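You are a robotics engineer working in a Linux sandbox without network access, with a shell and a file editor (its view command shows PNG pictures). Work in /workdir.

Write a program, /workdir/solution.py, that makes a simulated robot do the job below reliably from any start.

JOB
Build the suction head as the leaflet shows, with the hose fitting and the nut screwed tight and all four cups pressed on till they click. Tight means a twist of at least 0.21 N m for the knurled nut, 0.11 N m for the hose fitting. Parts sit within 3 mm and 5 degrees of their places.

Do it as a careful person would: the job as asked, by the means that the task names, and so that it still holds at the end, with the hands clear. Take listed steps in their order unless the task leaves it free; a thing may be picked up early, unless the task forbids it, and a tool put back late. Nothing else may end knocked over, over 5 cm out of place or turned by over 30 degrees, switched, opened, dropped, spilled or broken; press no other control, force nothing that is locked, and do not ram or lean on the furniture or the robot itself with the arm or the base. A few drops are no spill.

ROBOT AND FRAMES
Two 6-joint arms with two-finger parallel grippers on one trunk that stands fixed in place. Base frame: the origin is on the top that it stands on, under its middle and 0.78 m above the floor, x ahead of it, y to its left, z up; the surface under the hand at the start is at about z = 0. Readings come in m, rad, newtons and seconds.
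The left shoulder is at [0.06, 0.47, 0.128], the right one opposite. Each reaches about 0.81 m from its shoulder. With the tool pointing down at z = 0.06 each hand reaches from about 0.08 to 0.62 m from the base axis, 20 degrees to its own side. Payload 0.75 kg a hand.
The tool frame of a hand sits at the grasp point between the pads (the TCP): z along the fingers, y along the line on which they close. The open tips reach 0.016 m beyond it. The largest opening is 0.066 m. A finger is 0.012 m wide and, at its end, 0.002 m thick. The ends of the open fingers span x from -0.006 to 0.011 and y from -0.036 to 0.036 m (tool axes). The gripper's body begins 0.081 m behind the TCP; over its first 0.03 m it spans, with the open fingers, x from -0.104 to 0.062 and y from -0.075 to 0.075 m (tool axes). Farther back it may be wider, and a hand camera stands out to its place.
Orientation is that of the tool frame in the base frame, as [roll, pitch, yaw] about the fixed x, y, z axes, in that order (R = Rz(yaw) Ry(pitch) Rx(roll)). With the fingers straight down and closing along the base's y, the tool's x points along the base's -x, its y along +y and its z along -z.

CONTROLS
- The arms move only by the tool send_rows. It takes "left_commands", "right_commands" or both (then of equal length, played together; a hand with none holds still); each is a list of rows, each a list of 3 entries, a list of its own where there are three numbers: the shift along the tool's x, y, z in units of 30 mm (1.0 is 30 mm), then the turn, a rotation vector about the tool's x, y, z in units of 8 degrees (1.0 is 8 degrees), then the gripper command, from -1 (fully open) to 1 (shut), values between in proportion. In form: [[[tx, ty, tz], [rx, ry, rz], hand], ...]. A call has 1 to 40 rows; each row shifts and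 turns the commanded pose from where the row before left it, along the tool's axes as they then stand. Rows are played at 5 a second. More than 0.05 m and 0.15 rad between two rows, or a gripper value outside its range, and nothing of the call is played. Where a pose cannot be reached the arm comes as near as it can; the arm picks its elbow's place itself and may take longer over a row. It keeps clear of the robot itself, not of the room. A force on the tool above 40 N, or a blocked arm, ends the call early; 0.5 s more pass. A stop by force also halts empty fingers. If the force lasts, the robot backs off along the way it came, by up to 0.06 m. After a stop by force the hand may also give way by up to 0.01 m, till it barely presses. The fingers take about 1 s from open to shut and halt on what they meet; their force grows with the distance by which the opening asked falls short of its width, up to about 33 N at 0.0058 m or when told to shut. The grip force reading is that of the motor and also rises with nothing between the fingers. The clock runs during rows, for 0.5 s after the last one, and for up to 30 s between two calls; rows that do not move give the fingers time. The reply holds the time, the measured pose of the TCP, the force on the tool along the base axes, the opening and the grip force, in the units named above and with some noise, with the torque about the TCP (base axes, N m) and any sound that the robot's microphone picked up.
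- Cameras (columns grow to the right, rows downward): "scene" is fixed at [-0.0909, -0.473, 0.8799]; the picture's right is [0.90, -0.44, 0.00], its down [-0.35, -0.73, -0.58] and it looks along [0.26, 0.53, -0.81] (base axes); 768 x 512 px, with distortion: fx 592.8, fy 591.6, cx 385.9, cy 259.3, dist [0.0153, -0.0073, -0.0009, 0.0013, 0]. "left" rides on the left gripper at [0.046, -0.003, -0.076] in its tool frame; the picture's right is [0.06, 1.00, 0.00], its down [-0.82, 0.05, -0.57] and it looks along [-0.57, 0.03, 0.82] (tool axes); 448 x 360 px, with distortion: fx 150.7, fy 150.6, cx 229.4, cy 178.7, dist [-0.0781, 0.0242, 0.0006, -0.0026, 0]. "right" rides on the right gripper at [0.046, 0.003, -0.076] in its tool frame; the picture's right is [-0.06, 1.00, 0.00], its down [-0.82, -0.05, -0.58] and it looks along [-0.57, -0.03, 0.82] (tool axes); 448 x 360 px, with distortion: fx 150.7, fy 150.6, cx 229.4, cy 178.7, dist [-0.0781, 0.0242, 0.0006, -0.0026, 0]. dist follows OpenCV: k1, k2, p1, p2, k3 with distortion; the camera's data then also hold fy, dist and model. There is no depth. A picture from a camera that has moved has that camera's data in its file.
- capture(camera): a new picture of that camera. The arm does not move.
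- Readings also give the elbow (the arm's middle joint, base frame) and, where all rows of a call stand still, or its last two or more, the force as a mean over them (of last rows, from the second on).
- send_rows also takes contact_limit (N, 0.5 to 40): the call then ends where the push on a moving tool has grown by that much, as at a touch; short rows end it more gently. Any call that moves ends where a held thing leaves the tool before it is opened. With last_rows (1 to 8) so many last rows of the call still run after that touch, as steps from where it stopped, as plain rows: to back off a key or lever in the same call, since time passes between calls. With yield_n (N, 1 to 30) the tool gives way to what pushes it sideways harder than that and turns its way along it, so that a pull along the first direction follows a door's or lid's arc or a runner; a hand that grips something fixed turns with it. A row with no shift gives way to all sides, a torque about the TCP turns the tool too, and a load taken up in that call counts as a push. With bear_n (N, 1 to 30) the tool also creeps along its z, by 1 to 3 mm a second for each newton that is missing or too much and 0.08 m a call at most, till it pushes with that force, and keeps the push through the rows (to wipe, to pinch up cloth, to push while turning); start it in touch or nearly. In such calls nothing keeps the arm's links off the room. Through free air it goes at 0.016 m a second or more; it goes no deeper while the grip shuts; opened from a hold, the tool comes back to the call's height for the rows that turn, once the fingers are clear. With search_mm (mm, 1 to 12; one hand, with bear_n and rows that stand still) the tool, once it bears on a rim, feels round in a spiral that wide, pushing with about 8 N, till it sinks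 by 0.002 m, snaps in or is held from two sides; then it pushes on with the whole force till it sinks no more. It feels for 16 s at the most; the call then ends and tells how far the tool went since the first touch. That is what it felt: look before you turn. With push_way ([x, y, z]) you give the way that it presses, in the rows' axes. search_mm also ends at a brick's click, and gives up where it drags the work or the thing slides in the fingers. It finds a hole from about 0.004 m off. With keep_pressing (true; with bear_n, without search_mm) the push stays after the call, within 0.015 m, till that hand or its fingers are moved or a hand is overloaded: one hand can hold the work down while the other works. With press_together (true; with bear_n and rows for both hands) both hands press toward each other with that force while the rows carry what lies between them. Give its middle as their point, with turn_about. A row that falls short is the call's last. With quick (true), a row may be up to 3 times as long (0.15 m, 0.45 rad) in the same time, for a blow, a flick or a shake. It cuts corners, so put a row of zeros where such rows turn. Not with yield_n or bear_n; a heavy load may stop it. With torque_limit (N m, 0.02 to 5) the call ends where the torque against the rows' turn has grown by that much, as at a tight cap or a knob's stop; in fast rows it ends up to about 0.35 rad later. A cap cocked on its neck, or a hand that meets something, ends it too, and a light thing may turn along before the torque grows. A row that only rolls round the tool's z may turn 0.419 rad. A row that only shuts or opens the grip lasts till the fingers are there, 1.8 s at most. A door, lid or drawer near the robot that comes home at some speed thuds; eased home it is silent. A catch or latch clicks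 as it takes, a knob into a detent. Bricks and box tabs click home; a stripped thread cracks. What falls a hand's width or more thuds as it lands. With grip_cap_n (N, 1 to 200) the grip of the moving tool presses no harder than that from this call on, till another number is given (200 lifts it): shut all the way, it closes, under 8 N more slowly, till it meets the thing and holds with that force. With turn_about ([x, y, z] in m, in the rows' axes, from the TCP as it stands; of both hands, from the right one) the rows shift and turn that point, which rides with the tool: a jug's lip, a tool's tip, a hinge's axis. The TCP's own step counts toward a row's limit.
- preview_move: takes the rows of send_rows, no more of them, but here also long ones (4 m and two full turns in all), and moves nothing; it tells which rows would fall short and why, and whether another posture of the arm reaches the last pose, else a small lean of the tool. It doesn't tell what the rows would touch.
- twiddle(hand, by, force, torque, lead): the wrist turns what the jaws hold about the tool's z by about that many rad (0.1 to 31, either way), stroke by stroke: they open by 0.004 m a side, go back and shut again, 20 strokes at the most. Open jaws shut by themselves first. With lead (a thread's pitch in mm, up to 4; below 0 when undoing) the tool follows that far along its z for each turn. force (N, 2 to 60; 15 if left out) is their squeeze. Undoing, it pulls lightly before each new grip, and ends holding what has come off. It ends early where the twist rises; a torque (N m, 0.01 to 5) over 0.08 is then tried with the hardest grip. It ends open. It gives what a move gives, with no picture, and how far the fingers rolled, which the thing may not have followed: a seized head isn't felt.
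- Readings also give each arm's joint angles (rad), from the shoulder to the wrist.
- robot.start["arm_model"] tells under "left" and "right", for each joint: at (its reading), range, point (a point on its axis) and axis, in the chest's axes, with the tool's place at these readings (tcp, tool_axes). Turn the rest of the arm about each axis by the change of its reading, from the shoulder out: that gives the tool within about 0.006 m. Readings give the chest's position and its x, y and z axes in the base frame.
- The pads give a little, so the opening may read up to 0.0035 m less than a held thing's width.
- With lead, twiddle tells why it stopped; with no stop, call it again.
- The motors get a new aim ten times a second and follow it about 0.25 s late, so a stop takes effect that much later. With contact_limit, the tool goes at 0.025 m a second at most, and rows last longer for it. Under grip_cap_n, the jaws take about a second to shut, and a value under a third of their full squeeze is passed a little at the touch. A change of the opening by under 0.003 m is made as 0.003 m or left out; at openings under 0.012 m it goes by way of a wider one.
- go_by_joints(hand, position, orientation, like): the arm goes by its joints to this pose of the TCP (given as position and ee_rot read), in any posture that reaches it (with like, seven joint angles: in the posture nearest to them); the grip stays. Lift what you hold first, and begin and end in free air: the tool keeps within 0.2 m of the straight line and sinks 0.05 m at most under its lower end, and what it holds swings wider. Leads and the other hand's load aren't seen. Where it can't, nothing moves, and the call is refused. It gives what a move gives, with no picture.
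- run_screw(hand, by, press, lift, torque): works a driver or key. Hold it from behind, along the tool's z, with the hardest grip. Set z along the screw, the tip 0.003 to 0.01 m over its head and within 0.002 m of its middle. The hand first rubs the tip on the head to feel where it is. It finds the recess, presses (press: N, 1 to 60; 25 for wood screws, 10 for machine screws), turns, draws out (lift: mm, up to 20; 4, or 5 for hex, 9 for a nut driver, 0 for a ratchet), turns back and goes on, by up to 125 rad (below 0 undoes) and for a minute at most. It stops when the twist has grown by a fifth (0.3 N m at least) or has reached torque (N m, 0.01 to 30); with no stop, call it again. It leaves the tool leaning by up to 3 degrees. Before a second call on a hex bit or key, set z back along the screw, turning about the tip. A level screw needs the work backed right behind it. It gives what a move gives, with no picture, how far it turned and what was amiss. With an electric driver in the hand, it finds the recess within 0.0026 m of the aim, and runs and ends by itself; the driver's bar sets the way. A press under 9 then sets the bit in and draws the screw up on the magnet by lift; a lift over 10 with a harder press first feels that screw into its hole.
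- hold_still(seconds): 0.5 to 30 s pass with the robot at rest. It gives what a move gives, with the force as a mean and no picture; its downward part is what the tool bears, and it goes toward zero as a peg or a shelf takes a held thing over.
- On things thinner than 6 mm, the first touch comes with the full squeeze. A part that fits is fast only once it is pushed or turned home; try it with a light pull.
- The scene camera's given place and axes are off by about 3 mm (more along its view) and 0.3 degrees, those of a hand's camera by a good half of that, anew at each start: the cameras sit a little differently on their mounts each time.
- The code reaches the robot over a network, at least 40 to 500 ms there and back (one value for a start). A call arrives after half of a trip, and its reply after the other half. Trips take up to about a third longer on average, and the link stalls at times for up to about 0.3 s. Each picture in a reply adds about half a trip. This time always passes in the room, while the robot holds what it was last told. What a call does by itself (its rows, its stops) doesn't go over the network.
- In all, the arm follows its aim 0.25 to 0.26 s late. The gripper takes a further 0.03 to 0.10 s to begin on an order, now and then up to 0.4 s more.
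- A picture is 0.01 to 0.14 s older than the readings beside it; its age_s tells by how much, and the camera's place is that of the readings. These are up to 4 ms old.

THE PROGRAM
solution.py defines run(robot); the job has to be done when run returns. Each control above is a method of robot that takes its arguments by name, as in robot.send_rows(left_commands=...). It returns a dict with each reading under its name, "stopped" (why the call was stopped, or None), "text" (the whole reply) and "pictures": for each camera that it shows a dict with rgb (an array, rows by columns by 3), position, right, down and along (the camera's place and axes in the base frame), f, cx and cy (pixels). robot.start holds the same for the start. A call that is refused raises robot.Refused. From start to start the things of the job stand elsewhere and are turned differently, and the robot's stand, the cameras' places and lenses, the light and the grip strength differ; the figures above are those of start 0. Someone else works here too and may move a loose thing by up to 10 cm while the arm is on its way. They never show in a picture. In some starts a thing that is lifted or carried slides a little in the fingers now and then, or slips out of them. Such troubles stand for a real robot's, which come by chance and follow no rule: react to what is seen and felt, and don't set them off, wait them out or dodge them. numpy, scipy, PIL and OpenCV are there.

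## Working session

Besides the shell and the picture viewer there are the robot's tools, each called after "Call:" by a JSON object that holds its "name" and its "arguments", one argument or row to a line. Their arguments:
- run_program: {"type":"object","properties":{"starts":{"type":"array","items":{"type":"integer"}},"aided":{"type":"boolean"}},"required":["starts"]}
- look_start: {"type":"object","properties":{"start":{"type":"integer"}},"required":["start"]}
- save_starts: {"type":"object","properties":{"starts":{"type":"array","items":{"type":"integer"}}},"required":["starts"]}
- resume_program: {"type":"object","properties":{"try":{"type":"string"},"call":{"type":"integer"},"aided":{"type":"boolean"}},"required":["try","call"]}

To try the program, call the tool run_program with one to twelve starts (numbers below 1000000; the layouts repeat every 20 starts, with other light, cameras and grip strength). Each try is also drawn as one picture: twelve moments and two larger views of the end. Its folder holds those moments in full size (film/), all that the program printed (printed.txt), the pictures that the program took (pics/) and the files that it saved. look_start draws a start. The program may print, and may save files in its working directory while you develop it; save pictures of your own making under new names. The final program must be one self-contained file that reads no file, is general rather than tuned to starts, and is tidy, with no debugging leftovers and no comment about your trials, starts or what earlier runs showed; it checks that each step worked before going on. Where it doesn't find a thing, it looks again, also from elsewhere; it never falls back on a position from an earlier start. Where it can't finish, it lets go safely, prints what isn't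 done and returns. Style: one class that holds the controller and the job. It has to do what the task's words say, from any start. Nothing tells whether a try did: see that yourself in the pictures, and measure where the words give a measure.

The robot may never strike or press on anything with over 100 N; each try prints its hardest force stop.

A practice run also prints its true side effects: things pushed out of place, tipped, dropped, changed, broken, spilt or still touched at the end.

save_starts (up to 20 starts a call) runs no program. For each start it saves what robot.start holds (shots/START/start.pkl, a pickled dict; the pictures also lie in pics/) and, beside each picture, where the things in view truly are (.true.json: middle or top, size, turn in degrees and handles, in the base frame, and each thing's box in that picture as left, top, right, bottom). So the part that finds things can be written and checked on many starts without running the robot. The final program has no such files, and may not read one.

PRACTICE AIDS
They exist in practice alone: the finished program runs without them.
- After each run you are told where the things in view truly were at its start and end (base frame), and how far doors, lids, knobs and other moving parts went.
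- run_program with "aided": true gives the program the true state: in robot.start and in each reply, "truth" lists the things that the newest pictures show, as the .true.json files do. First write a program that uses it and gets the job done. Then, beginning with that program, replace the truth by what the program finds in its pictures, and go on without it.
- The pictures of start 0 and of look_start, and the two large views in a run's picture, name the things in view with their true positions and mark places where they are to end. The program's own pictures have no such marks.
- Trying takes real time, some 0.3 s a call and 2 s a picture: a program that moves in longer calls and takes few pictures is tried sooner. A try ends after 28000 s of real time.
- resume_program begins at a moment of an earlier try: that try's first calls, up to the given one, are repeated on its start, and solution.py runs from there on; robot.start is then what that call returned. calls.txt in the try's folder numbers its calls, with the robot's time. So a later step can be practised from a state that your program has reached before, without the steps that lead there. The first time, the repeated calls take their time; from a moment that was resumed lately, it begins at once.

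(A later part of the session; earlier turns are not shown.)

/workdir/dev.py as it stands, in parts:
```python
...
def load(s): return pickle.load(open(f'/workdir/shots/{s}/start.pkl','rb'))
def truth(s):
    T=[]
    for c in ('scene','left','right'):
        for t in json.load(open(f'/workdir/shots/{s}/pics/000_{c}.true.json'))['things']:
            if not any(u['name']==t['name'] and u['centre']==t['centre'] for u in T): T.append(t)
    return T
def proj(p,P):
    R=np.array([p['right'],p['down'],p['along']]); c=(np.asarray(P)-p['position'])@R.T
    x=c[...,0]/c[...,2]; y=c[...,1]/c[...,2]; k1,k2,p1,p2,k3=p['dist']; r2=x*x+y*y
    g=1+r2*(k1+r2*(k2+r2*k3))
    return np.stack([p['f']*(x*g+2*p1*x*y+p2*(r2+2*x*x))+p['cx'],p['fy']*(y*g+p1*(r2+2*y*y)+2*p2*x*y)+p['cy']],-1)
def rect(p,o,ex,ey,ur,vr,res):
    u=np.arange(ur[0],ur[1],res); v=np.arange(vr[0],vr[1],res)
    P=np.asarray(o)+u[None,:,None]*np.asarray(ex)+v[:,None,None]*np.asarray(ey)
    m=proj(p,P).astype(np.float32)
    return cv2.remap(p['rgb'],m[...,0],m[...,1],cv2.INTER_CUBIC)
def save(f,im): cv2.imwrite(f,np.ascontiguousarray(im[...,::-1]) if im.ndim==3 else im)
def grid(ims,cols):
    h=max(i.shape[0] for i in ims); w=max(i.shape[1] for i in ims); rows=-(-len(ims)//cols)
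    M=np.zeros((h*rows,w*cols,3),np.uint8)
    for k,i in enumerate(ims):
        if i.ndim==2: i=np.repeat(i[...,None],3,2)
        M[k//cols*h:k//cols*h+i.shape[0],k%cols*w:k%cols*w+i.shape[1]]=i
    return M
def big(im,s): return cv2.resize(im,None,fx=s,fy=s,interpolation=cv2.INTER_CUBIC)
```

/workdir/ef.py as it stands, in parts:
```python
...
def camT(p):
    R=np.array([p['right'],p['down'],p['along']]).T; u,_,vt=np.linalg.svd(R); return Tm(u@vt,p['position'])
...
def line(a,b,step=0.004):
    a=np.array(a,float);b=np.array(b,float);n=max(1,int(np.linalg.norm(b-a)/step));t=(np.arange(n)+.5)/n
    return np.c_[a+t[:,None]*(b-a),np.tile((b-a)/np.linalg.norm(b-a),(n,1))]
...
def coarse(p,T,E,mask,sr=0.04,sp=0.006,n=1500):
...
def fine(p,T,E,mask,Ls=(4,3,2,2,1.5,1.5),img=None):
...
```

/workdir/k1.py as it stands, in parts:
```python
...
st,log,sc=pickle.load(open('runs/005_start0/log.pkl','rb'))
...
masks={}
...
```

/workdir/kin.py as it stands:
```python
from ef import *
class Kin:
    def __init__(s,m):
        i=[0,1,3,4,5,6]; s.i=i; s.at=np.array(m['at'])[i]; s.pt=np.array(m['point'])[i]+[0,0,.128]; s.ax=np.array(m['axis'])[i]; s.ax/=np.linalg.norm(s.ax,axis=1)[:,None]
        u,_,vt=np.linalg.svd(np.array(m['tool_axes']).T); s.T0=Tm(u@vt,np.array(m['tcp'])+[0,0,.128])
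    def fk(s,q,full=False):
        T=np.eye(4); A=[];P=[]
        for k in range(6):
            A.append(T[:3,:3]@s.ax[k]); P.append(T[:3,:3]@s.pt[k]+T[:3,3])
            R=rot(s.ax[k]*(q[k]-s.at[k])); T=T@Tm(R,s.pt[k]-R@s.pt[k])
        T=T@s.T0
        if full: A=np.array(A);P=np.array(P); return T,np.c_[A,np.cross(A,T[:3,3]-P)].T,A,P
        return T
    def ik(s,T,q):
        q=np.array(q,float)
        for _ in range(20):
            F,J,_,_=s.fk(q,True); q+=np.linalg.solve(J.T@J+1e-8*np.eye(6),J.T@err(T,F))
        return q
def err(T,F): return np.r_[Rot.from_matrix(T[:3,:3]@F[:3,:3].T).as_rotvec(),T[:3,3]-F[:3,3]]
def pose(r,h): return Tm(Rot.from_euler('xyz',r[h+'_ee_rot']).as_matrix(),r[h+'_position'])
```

View /workdir/v/a.png

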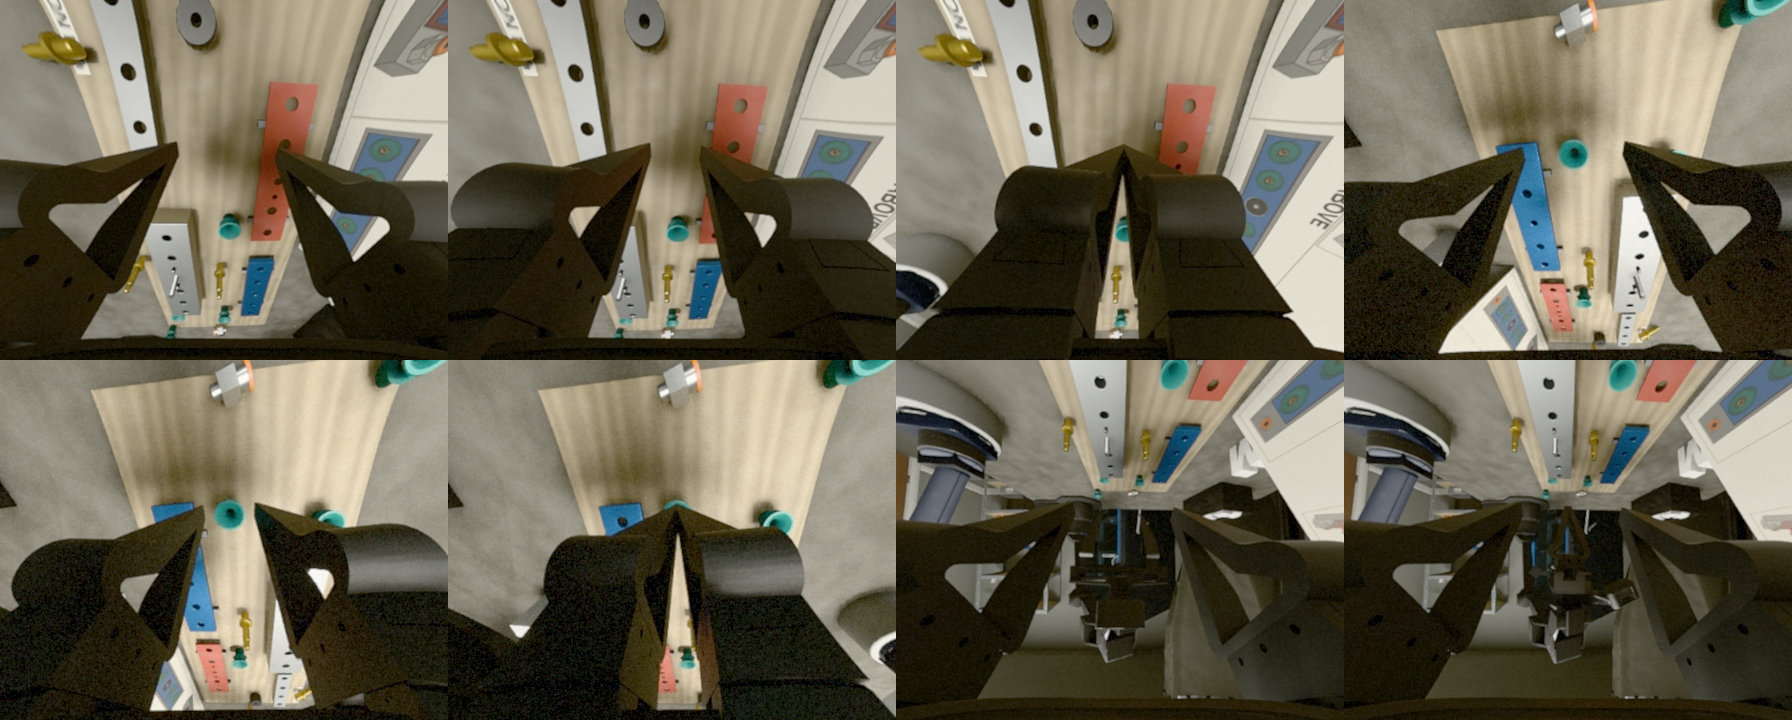

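View /workdir/v/b.png

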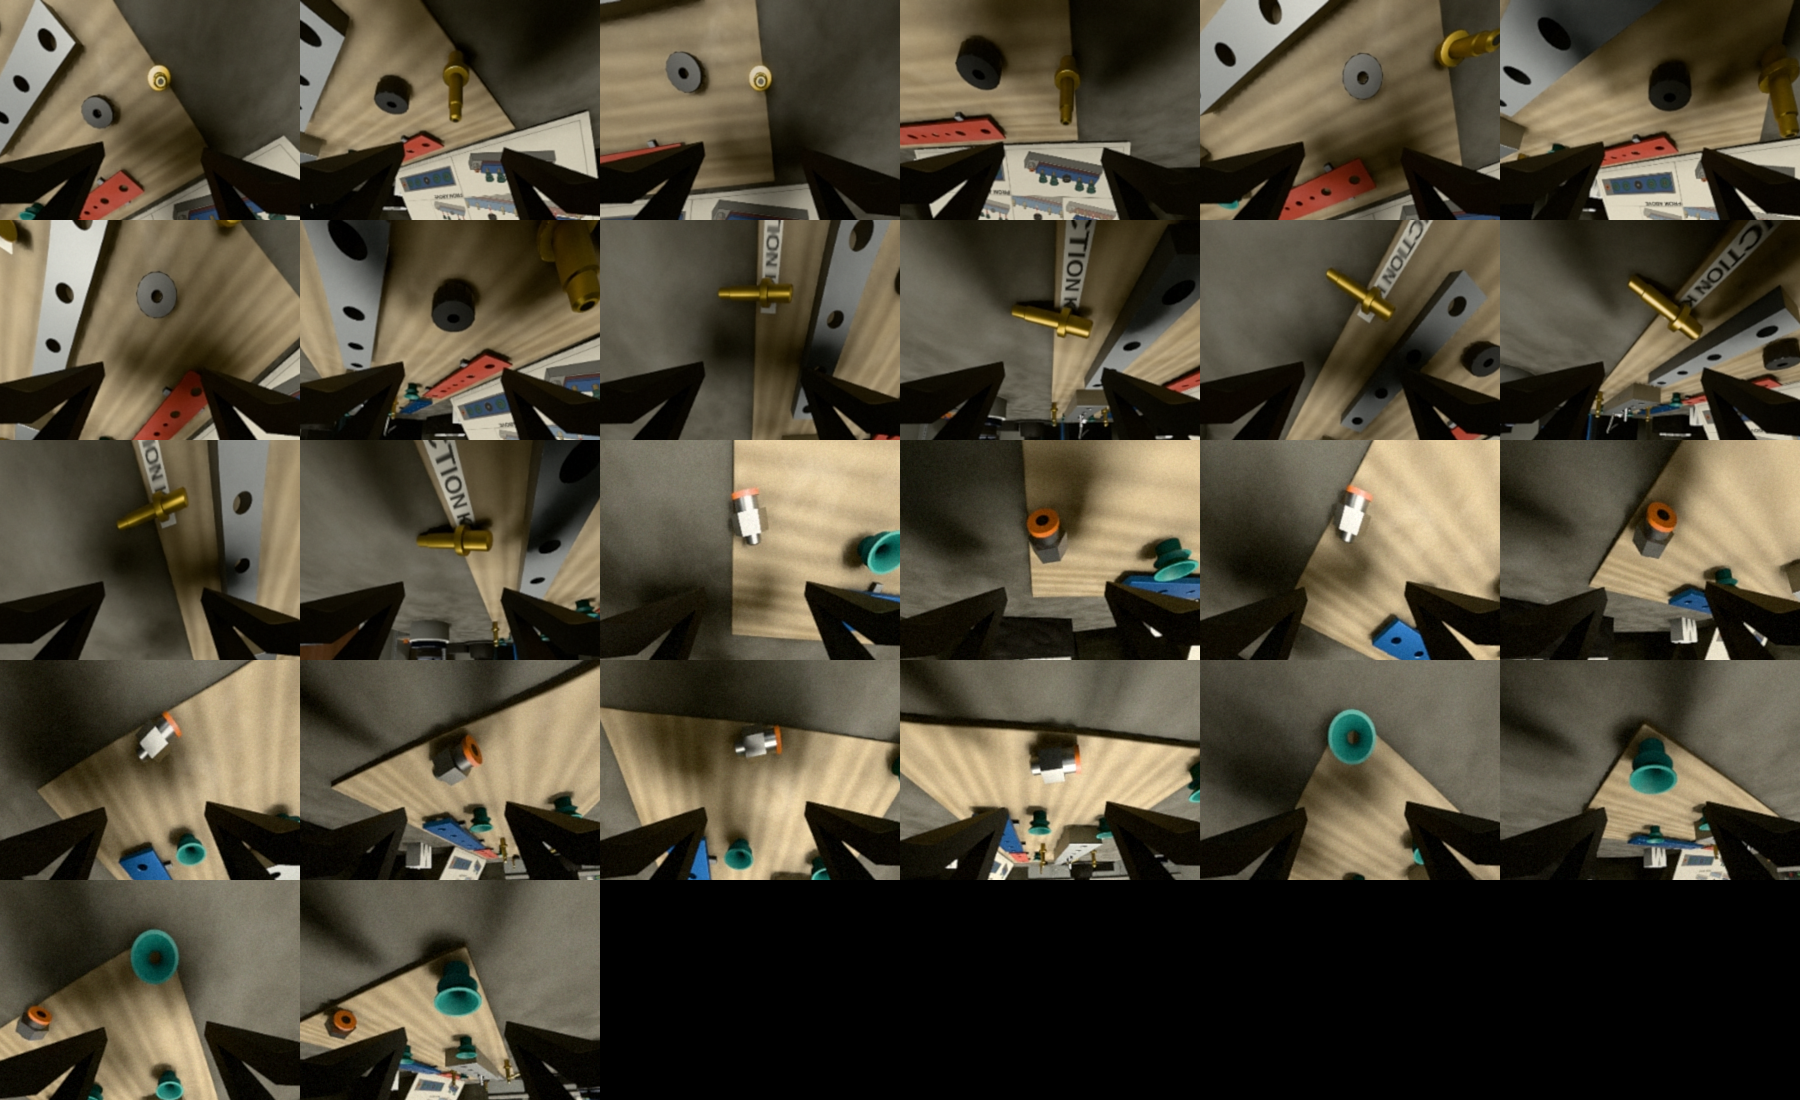

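```bash
cd /workdir; cat > c1.py <<'E'
from ef import *
np.set_printoptions(precision=2,suppress=True,linewidth=190)
def med(p,P):
    u=proj(p,np.array(P)); i=np.round(u).astype(int); h,w=p['rgb'].shape[:2]; ok=(i[:,0]>=0)&(i[:,0]<w)&(i[:,1]>=0)&(i[:,1]<h)
    c=p['rgb'][i[ok,1],i[ok,0]].astype(float); return c
uv=lambda c:np.log((c[...,[0,2]]+8)/(c[...,1:2]+8))
for s in range(0,20):
    p=load(s)['pictures']['scene']; T=truth(s); g=np.array([t for t in T if t['name']=='fibre gasket'][0]['centre']); b=g-[.075,.125,.01]
    wood=np.median(med(p,[b+[x,y,0] for x in np.arange(-.12,.04,.01) for y in np.arange(-.3,.3,.02)]),0)
    tab=np.median(med(p,[b+[x,y,0] for x in np.arange(-.25,-.15,.01) for y in np.arange(-.3,.3,.02)]),0)
    o=[]
    for n,dz in (('cup stem',-.008),('bellows cup',.008),('fibre gasket',0),('clamp plate',0),('knurled nut',.005)):
        c=np.vstack([med(p,[np.array(t['centre'])+[x,y,dz*(t['tilt']<10)] for x in np.array([-1,0,1])*(.002 if n=='cup stem' else .008) for y in np.array([-1,0,1])*(.002 if n=='cup stem' else .008)]) for t in T if t['name']==n])
        m=np.median(c,0); o.append(np.r_[uv(m)-uv(wood),m[1]/wood[1]])
    print(s,wood,uv(wood),np.r_[uv(tab)-uv(wood),tab[1]/wood[1]],*o)
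E
python3 c1.py | cut -c1-200
cat > m1.py <<'E'
from k1 import *
from kin import *
st,pics=pickle.load(open('runs/008_start0/log.pkl','rb'))
P=[p for p in pics if p[0]=='p']; ims=[]
def side(i,h,c,ax,hr=(-.008,.064)):
    p=dict(P[i][2]); T=coarse(p,camT(p),E,masks[h],.02,.004); T,inf=fine(p,T,E,masks[h])
    p['position']=T[:3,3]; p['right'],p['down'],p['along']=T[:3,:3].T
    ax=np.array(ax,float); e=np.cross(ax,np.array(c)-T[:3,3]); e/=np.linalg.norm(e); v=np.array(c)+ax*.02-T[:3,3]
    print(i,'angle',np.degrees(np.arccos(abs(v@ax)/np.linalg.norm(v))).round(),np.linalg.norm(v).round(3))
    im=(255*(rect(p,c,e,-ax,(-.022,.022),(-hr[1],-hr[0]),.0001)/255)**.7).astype(np.uint8)
    for z in range(-5,64,5): cv2.line(im,(0,int((hr[1]*1e4-z*10))),(440,int((hr[1]*1e4-z*10))),(0,0,255) if z%10==0 else (90,90,90))
    for x in range(-20,21,5): cv2.line(im,(220+x*10,0),(220+x*10,720),(0,0,255) if x%10==0 else (90,90,90))
    ims.append(im)
for i in (8,9):
    a=np.array([np.sin(np.radians(109))*np.cos(np.radians(178)),np.sin(np.radians(109))*np.sin(np.radians(178)),np.cos(np.radians(109))]); side(i,'left',np.array([.155,.266,.012])-a*.028,a)
side(3,'left',[.29,.349,.006],[0,0,1]); side(7,'left',[.276,.286,.006],[0,0,1])
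a=np.array([-.96,-.275,0])
side(14,'right',np.array([.297,-.293,.017])-a*.0165,a);side(20,'right',np.array([.297,-.293,.017])-a*.0165,a)
side(23,'right',[.171,-.293,.006],[0,0,1]);side(25,'right',[.171,-.293,.006],[0,0,1])
save('v/a.png',grid(ims,4))
E
python3 m1.py
```

```text
0 [174. 141. 106.] [ 0.2  -0.27] [-0.06  0.08  0.66] [ 0.21 -1.81  0.54] [-1.73  0.13  0.65] [ 0.81 -0.19  0.35] [-1.15  0.72  0.66] [-0.03  0.07  0.18]
1 [158. 136. 111.] [ 0.14 -0.19] [-0.05  0.11  0.64] [ 0.1  -0.76  0.58] [-0.33  0.17  0.58] [ 0.89 -0.09  0.27] [-0.2   0.33  0.6 ] [-0.    0.16  0.19]
2 [178. 154. 126.] [ 0.14 -0.19] [-0.07  0.09  0.69] [-0.01  0.06  0.54] [-1.24  0.13  0.72] [ 0.79 -0.05  0.37] [-1.13  0.7   0.58] [-0.08  0.16  0.63]
3 [157. 138. 117.] [ 0.12 -0.16] [-0.06  0.08  0.66] [ 0.17 -2.04  0.53] [-1.35  0.13  0.59] [ 0.89 -0.15  0.3 ] [-1.21  0.66  0.65] [-0.1   0.17  0.74]
4 [174. 155. 126.] [ 0.11 -0.2 ] [-0.05  0.09  0.68] [ 0.15 -1.21  0.54] [-1.22  0.12  0.66] [ 0.8  -0.12  0.35] [-1.2   0.7   0.52] [-0.07  0.18  0.39]
5 [169. 144. 112.] [ 0.15 -0.24] [-0.05  0.1   0.64] [ 0.16 -1.4   0.51] [-1.77  0.14  0.57] [ 0.94 -0.43  0.22] [-1.23  0.74  0.56] [-0.07  0.13  0.44]
6 [171. 157. 130.] [ 0.08 -0.18] [-0.08  0.11  0.67] [ 0.2  -1.64  0.46] [-1.58  0.14  0.6 ] [ 0.84 -0.09  0.3 ] [-1.16  0.72  0.55] [-0.11  0.17  0.8 ]
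7 [147. 147. 126.] [ 0.   -0.15] [-0.07  0.11  0.66] [ 0.09 -0.6   0.86] [-1.18  0.11  0.7 ] [ 0.73 -0.02  0.4 ] [-1.1   0.7   0.56] [-0.11  0.15  0.35]
8 [167. 143. 101.] [ 0.15 -0.33] [-0.06  0.07  0.64] [ 0.14 -1.44  0.52] [-1.17  0.1   0.5 ] [ 0.8  -0.18  0.35] [-1.34  0.71  0.5 ] [-0.07  0.07  0.38]
9 [141.  128.  106.5] [ 0.09 -0.17] [-0.09  0.1   0.68] [ 0.14 -0.87  0.58] [-0.8   0.14  0.7 ] [ 0.82 -0.18  0.23] [-1.16  0.71  0.62] [-0.11  0.17  0.78]
10 [166. 152. 130.] [ 0.08 -0.15] [-0.06  0.08  0.68] [ 0.21 -1.86  0.54] [-1.33  0.1   0.8 ] [-0.07  0.15  1.25] [-1.5   0.69  0.43] [-0.08  0.15  0.3 ]
11 [168. 166. 149.] [ 0.01 -0.1 ] [-0.03  0.09  0.68] [ 0.17 -0.96  0.58] [-1.41  0.1   0.54] [0.88 0.02 0.33] [-1.43  0.68  0.48] [0.16 0.04 0.05]
12 [156. 140. 118.] [ 0.1  -0.16] [-0.07  0.1   0.59] [ 0.14 -1.36  0.63] [-1.54  0.14  0.72] [0.69 0.01 0.51] [-1.22  0.71  0.6 ] [-0.09  0.21  0.52]
13 [150.  136.5 120. ] [ 0.09 -0.12] [-0.07  0.12  0.59] [ 0.15 -1.58  0.46] [-1.57  0.15  0.66] [ 0.88 -0.03  0.3 ] [-1.41  0.72  0.49] [-0.2   0.32  0.15]
14 [175.  159.  140.5] [ 0.09 -0.12] [-0.08  0.11  0.63] [ 0.17 -1.29  0.51] [-1.41  0.13  0.68] [0.82 0.   0.35] [-1.15  0.68  0.64] [-0.11  0.18  0.63]
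15 [150. 132. 102.] [ 0.12 -0.24] [-0.02  0.09  0.69] [ 0.2  -2.03  0.6 ] [-1.57  0.13  0.64] [ 0.15 -0.06  0.2 ] [-1.2   0.73  0.61] [-0.01  0.14  0.39]
16 [169.  162.  134.5] [ 0.04 -0.18] [-0.02  0.1   0.74] [ 0.08 -0.17  0.77] [-0.79  0.05  0.55] [ 1.02 -0.2   0.2 ] [-1.34  0.69  0.43] [-0.07  0.18  0.4 ]
17 [152.  140.5 117.5] [ 0.07 -0.17] [-0.06  0.1   0.7 ] [ 0.16 -1.51  0.57] [-1.41  0.15  0.74] [ 0.46 -0.08  0.4 ] [-1.16  0.72  0.53] [-0.06  0.12  0.38]
18 [154. 142. 116.] [ 0.08 -0.19] [-0.06  0.08  0.69] [ 0.15 -1.53  0.59] [-1.47  0.13  0.7 ] [-0.08  0.16  0.88] [-1.57  0.71  0.42] [-0.08  0.15  0.44]
19 [175.5 156.  133. ] [ 0.11 -0.15] [-0.07  0.07  0.72] [ 0.12 -0.48  0.53] [-0.64  0.09  0.65] [-0.09  0.14  0.54] [-1.44  0.7   0.36] [-0.01  0.01  0.43]
8 angle 75.0 0.131
9 angle 83.0 0.116
3 angle 42.0 0.128
7 angle 48.0 0.114
14 angle 88.0 0.123
20 angle 90.0 0.129
23 angle 53.0 0.105
25 angle 53.0 0.105
```

View /workdir/v/a.png

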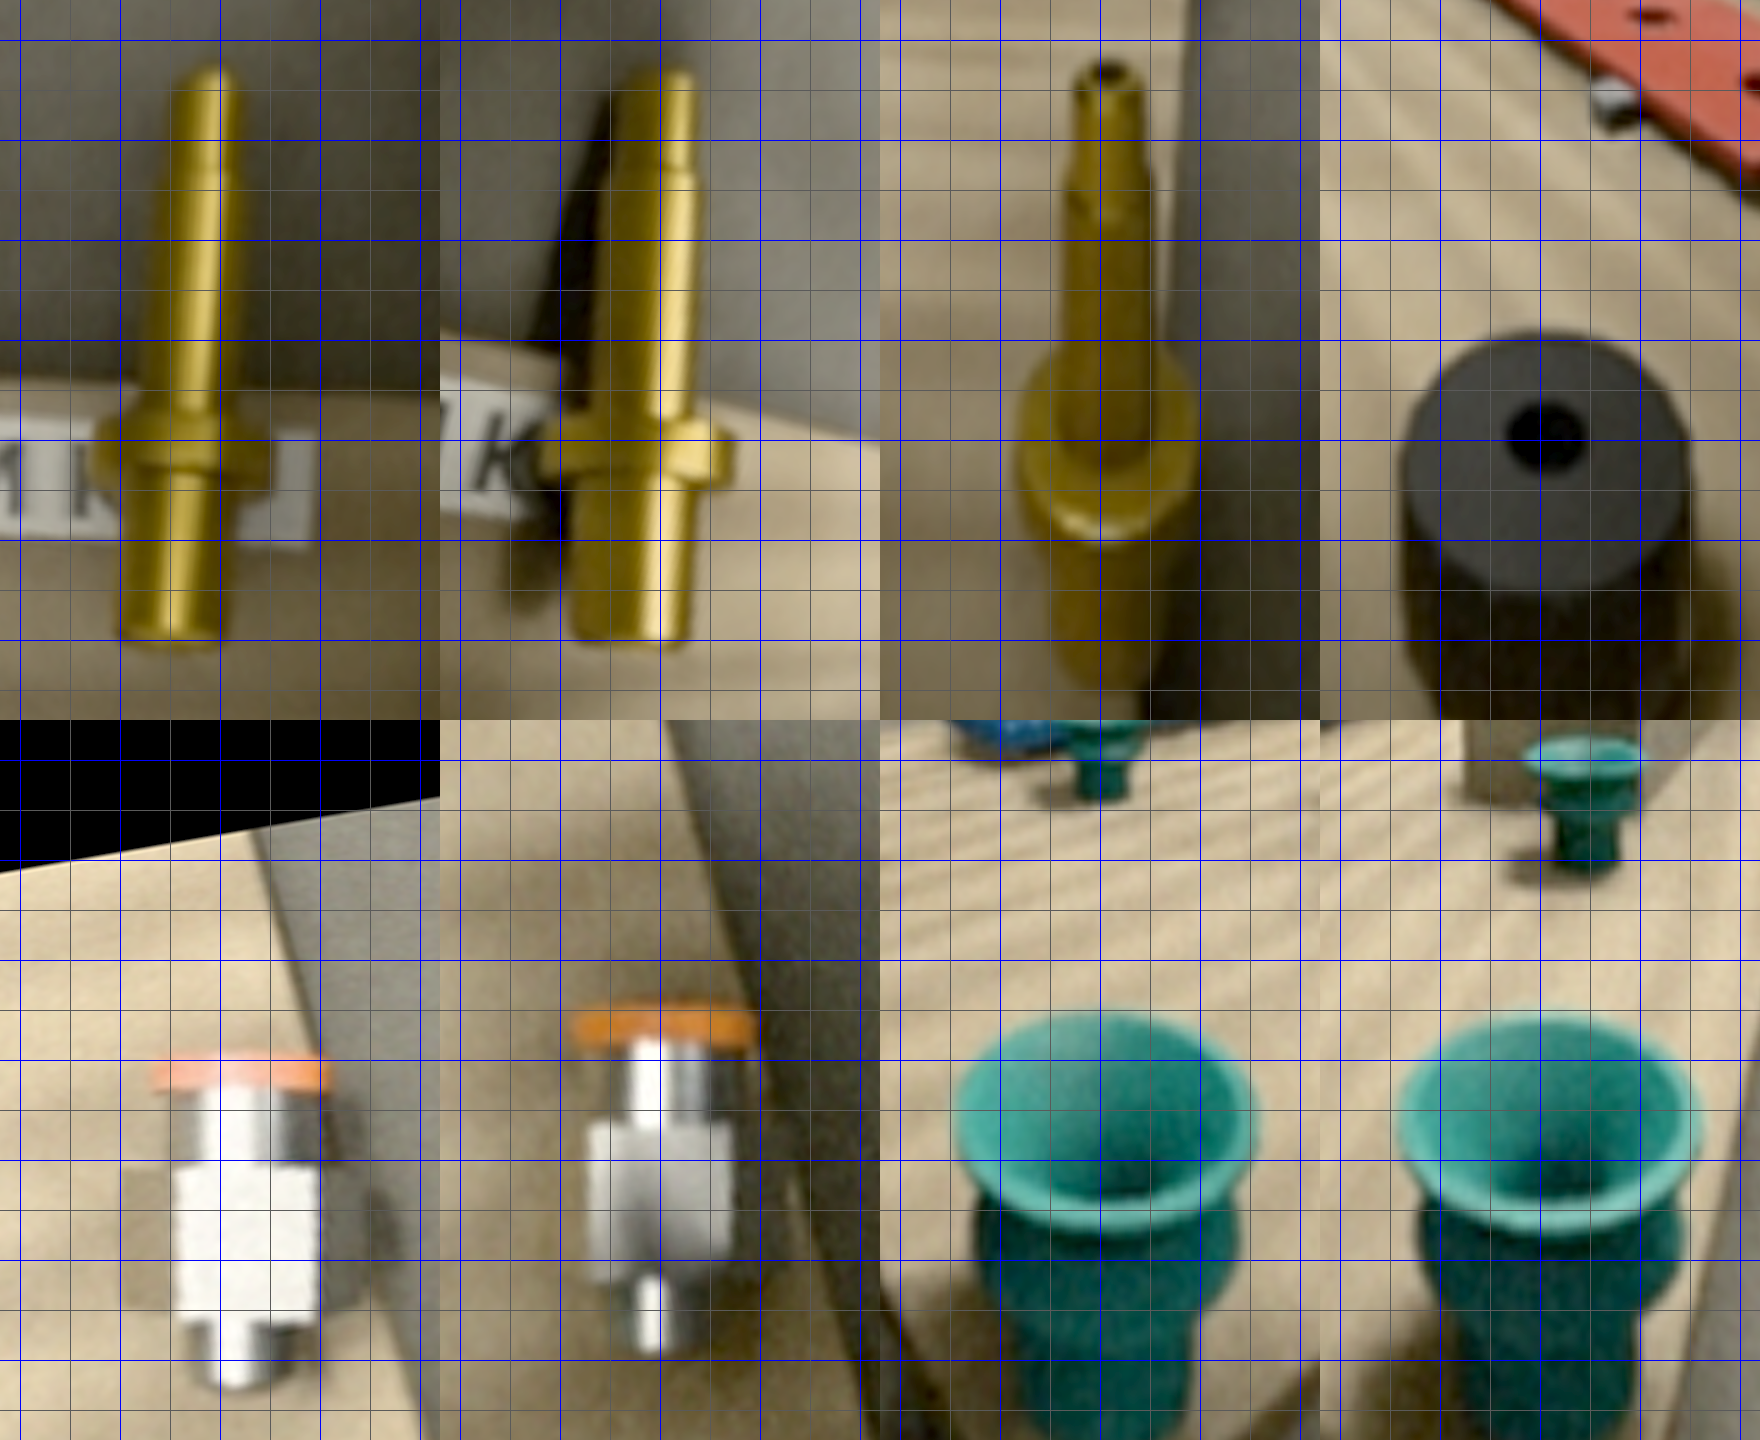

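```bash
cd /workdir
python3 - <<'E'
from dev import *
st,pics=pickle.load(open('runs/008_start0/log.pkl','rb'))
ims=[]
for i in (0,2):
    im=big((255*(pics[i][2]['rgb'][130:350,:260]/255)**.5).astype(np.uint8),3.4).copy()
    for x in range(0,260,20): cv2.line(im,(int((x+.5)*3.4),0),(int((x+.5)*3.4),800),(0,90,255) if x%100==0 else (0,120,0))
    for y in range(140,350,20): cv2.line(im,(0,int((y-130+.5)*3.4)),(900,int((y-130+.5)*3.4)),(0,90,255) if y%100==0 else (0,120,0))
    ims.append(im); print(pics[i][1]['left_finger_gap'])
save('v/a.png',grid(ims,2))
E
```

```text
0.066
0.033
```

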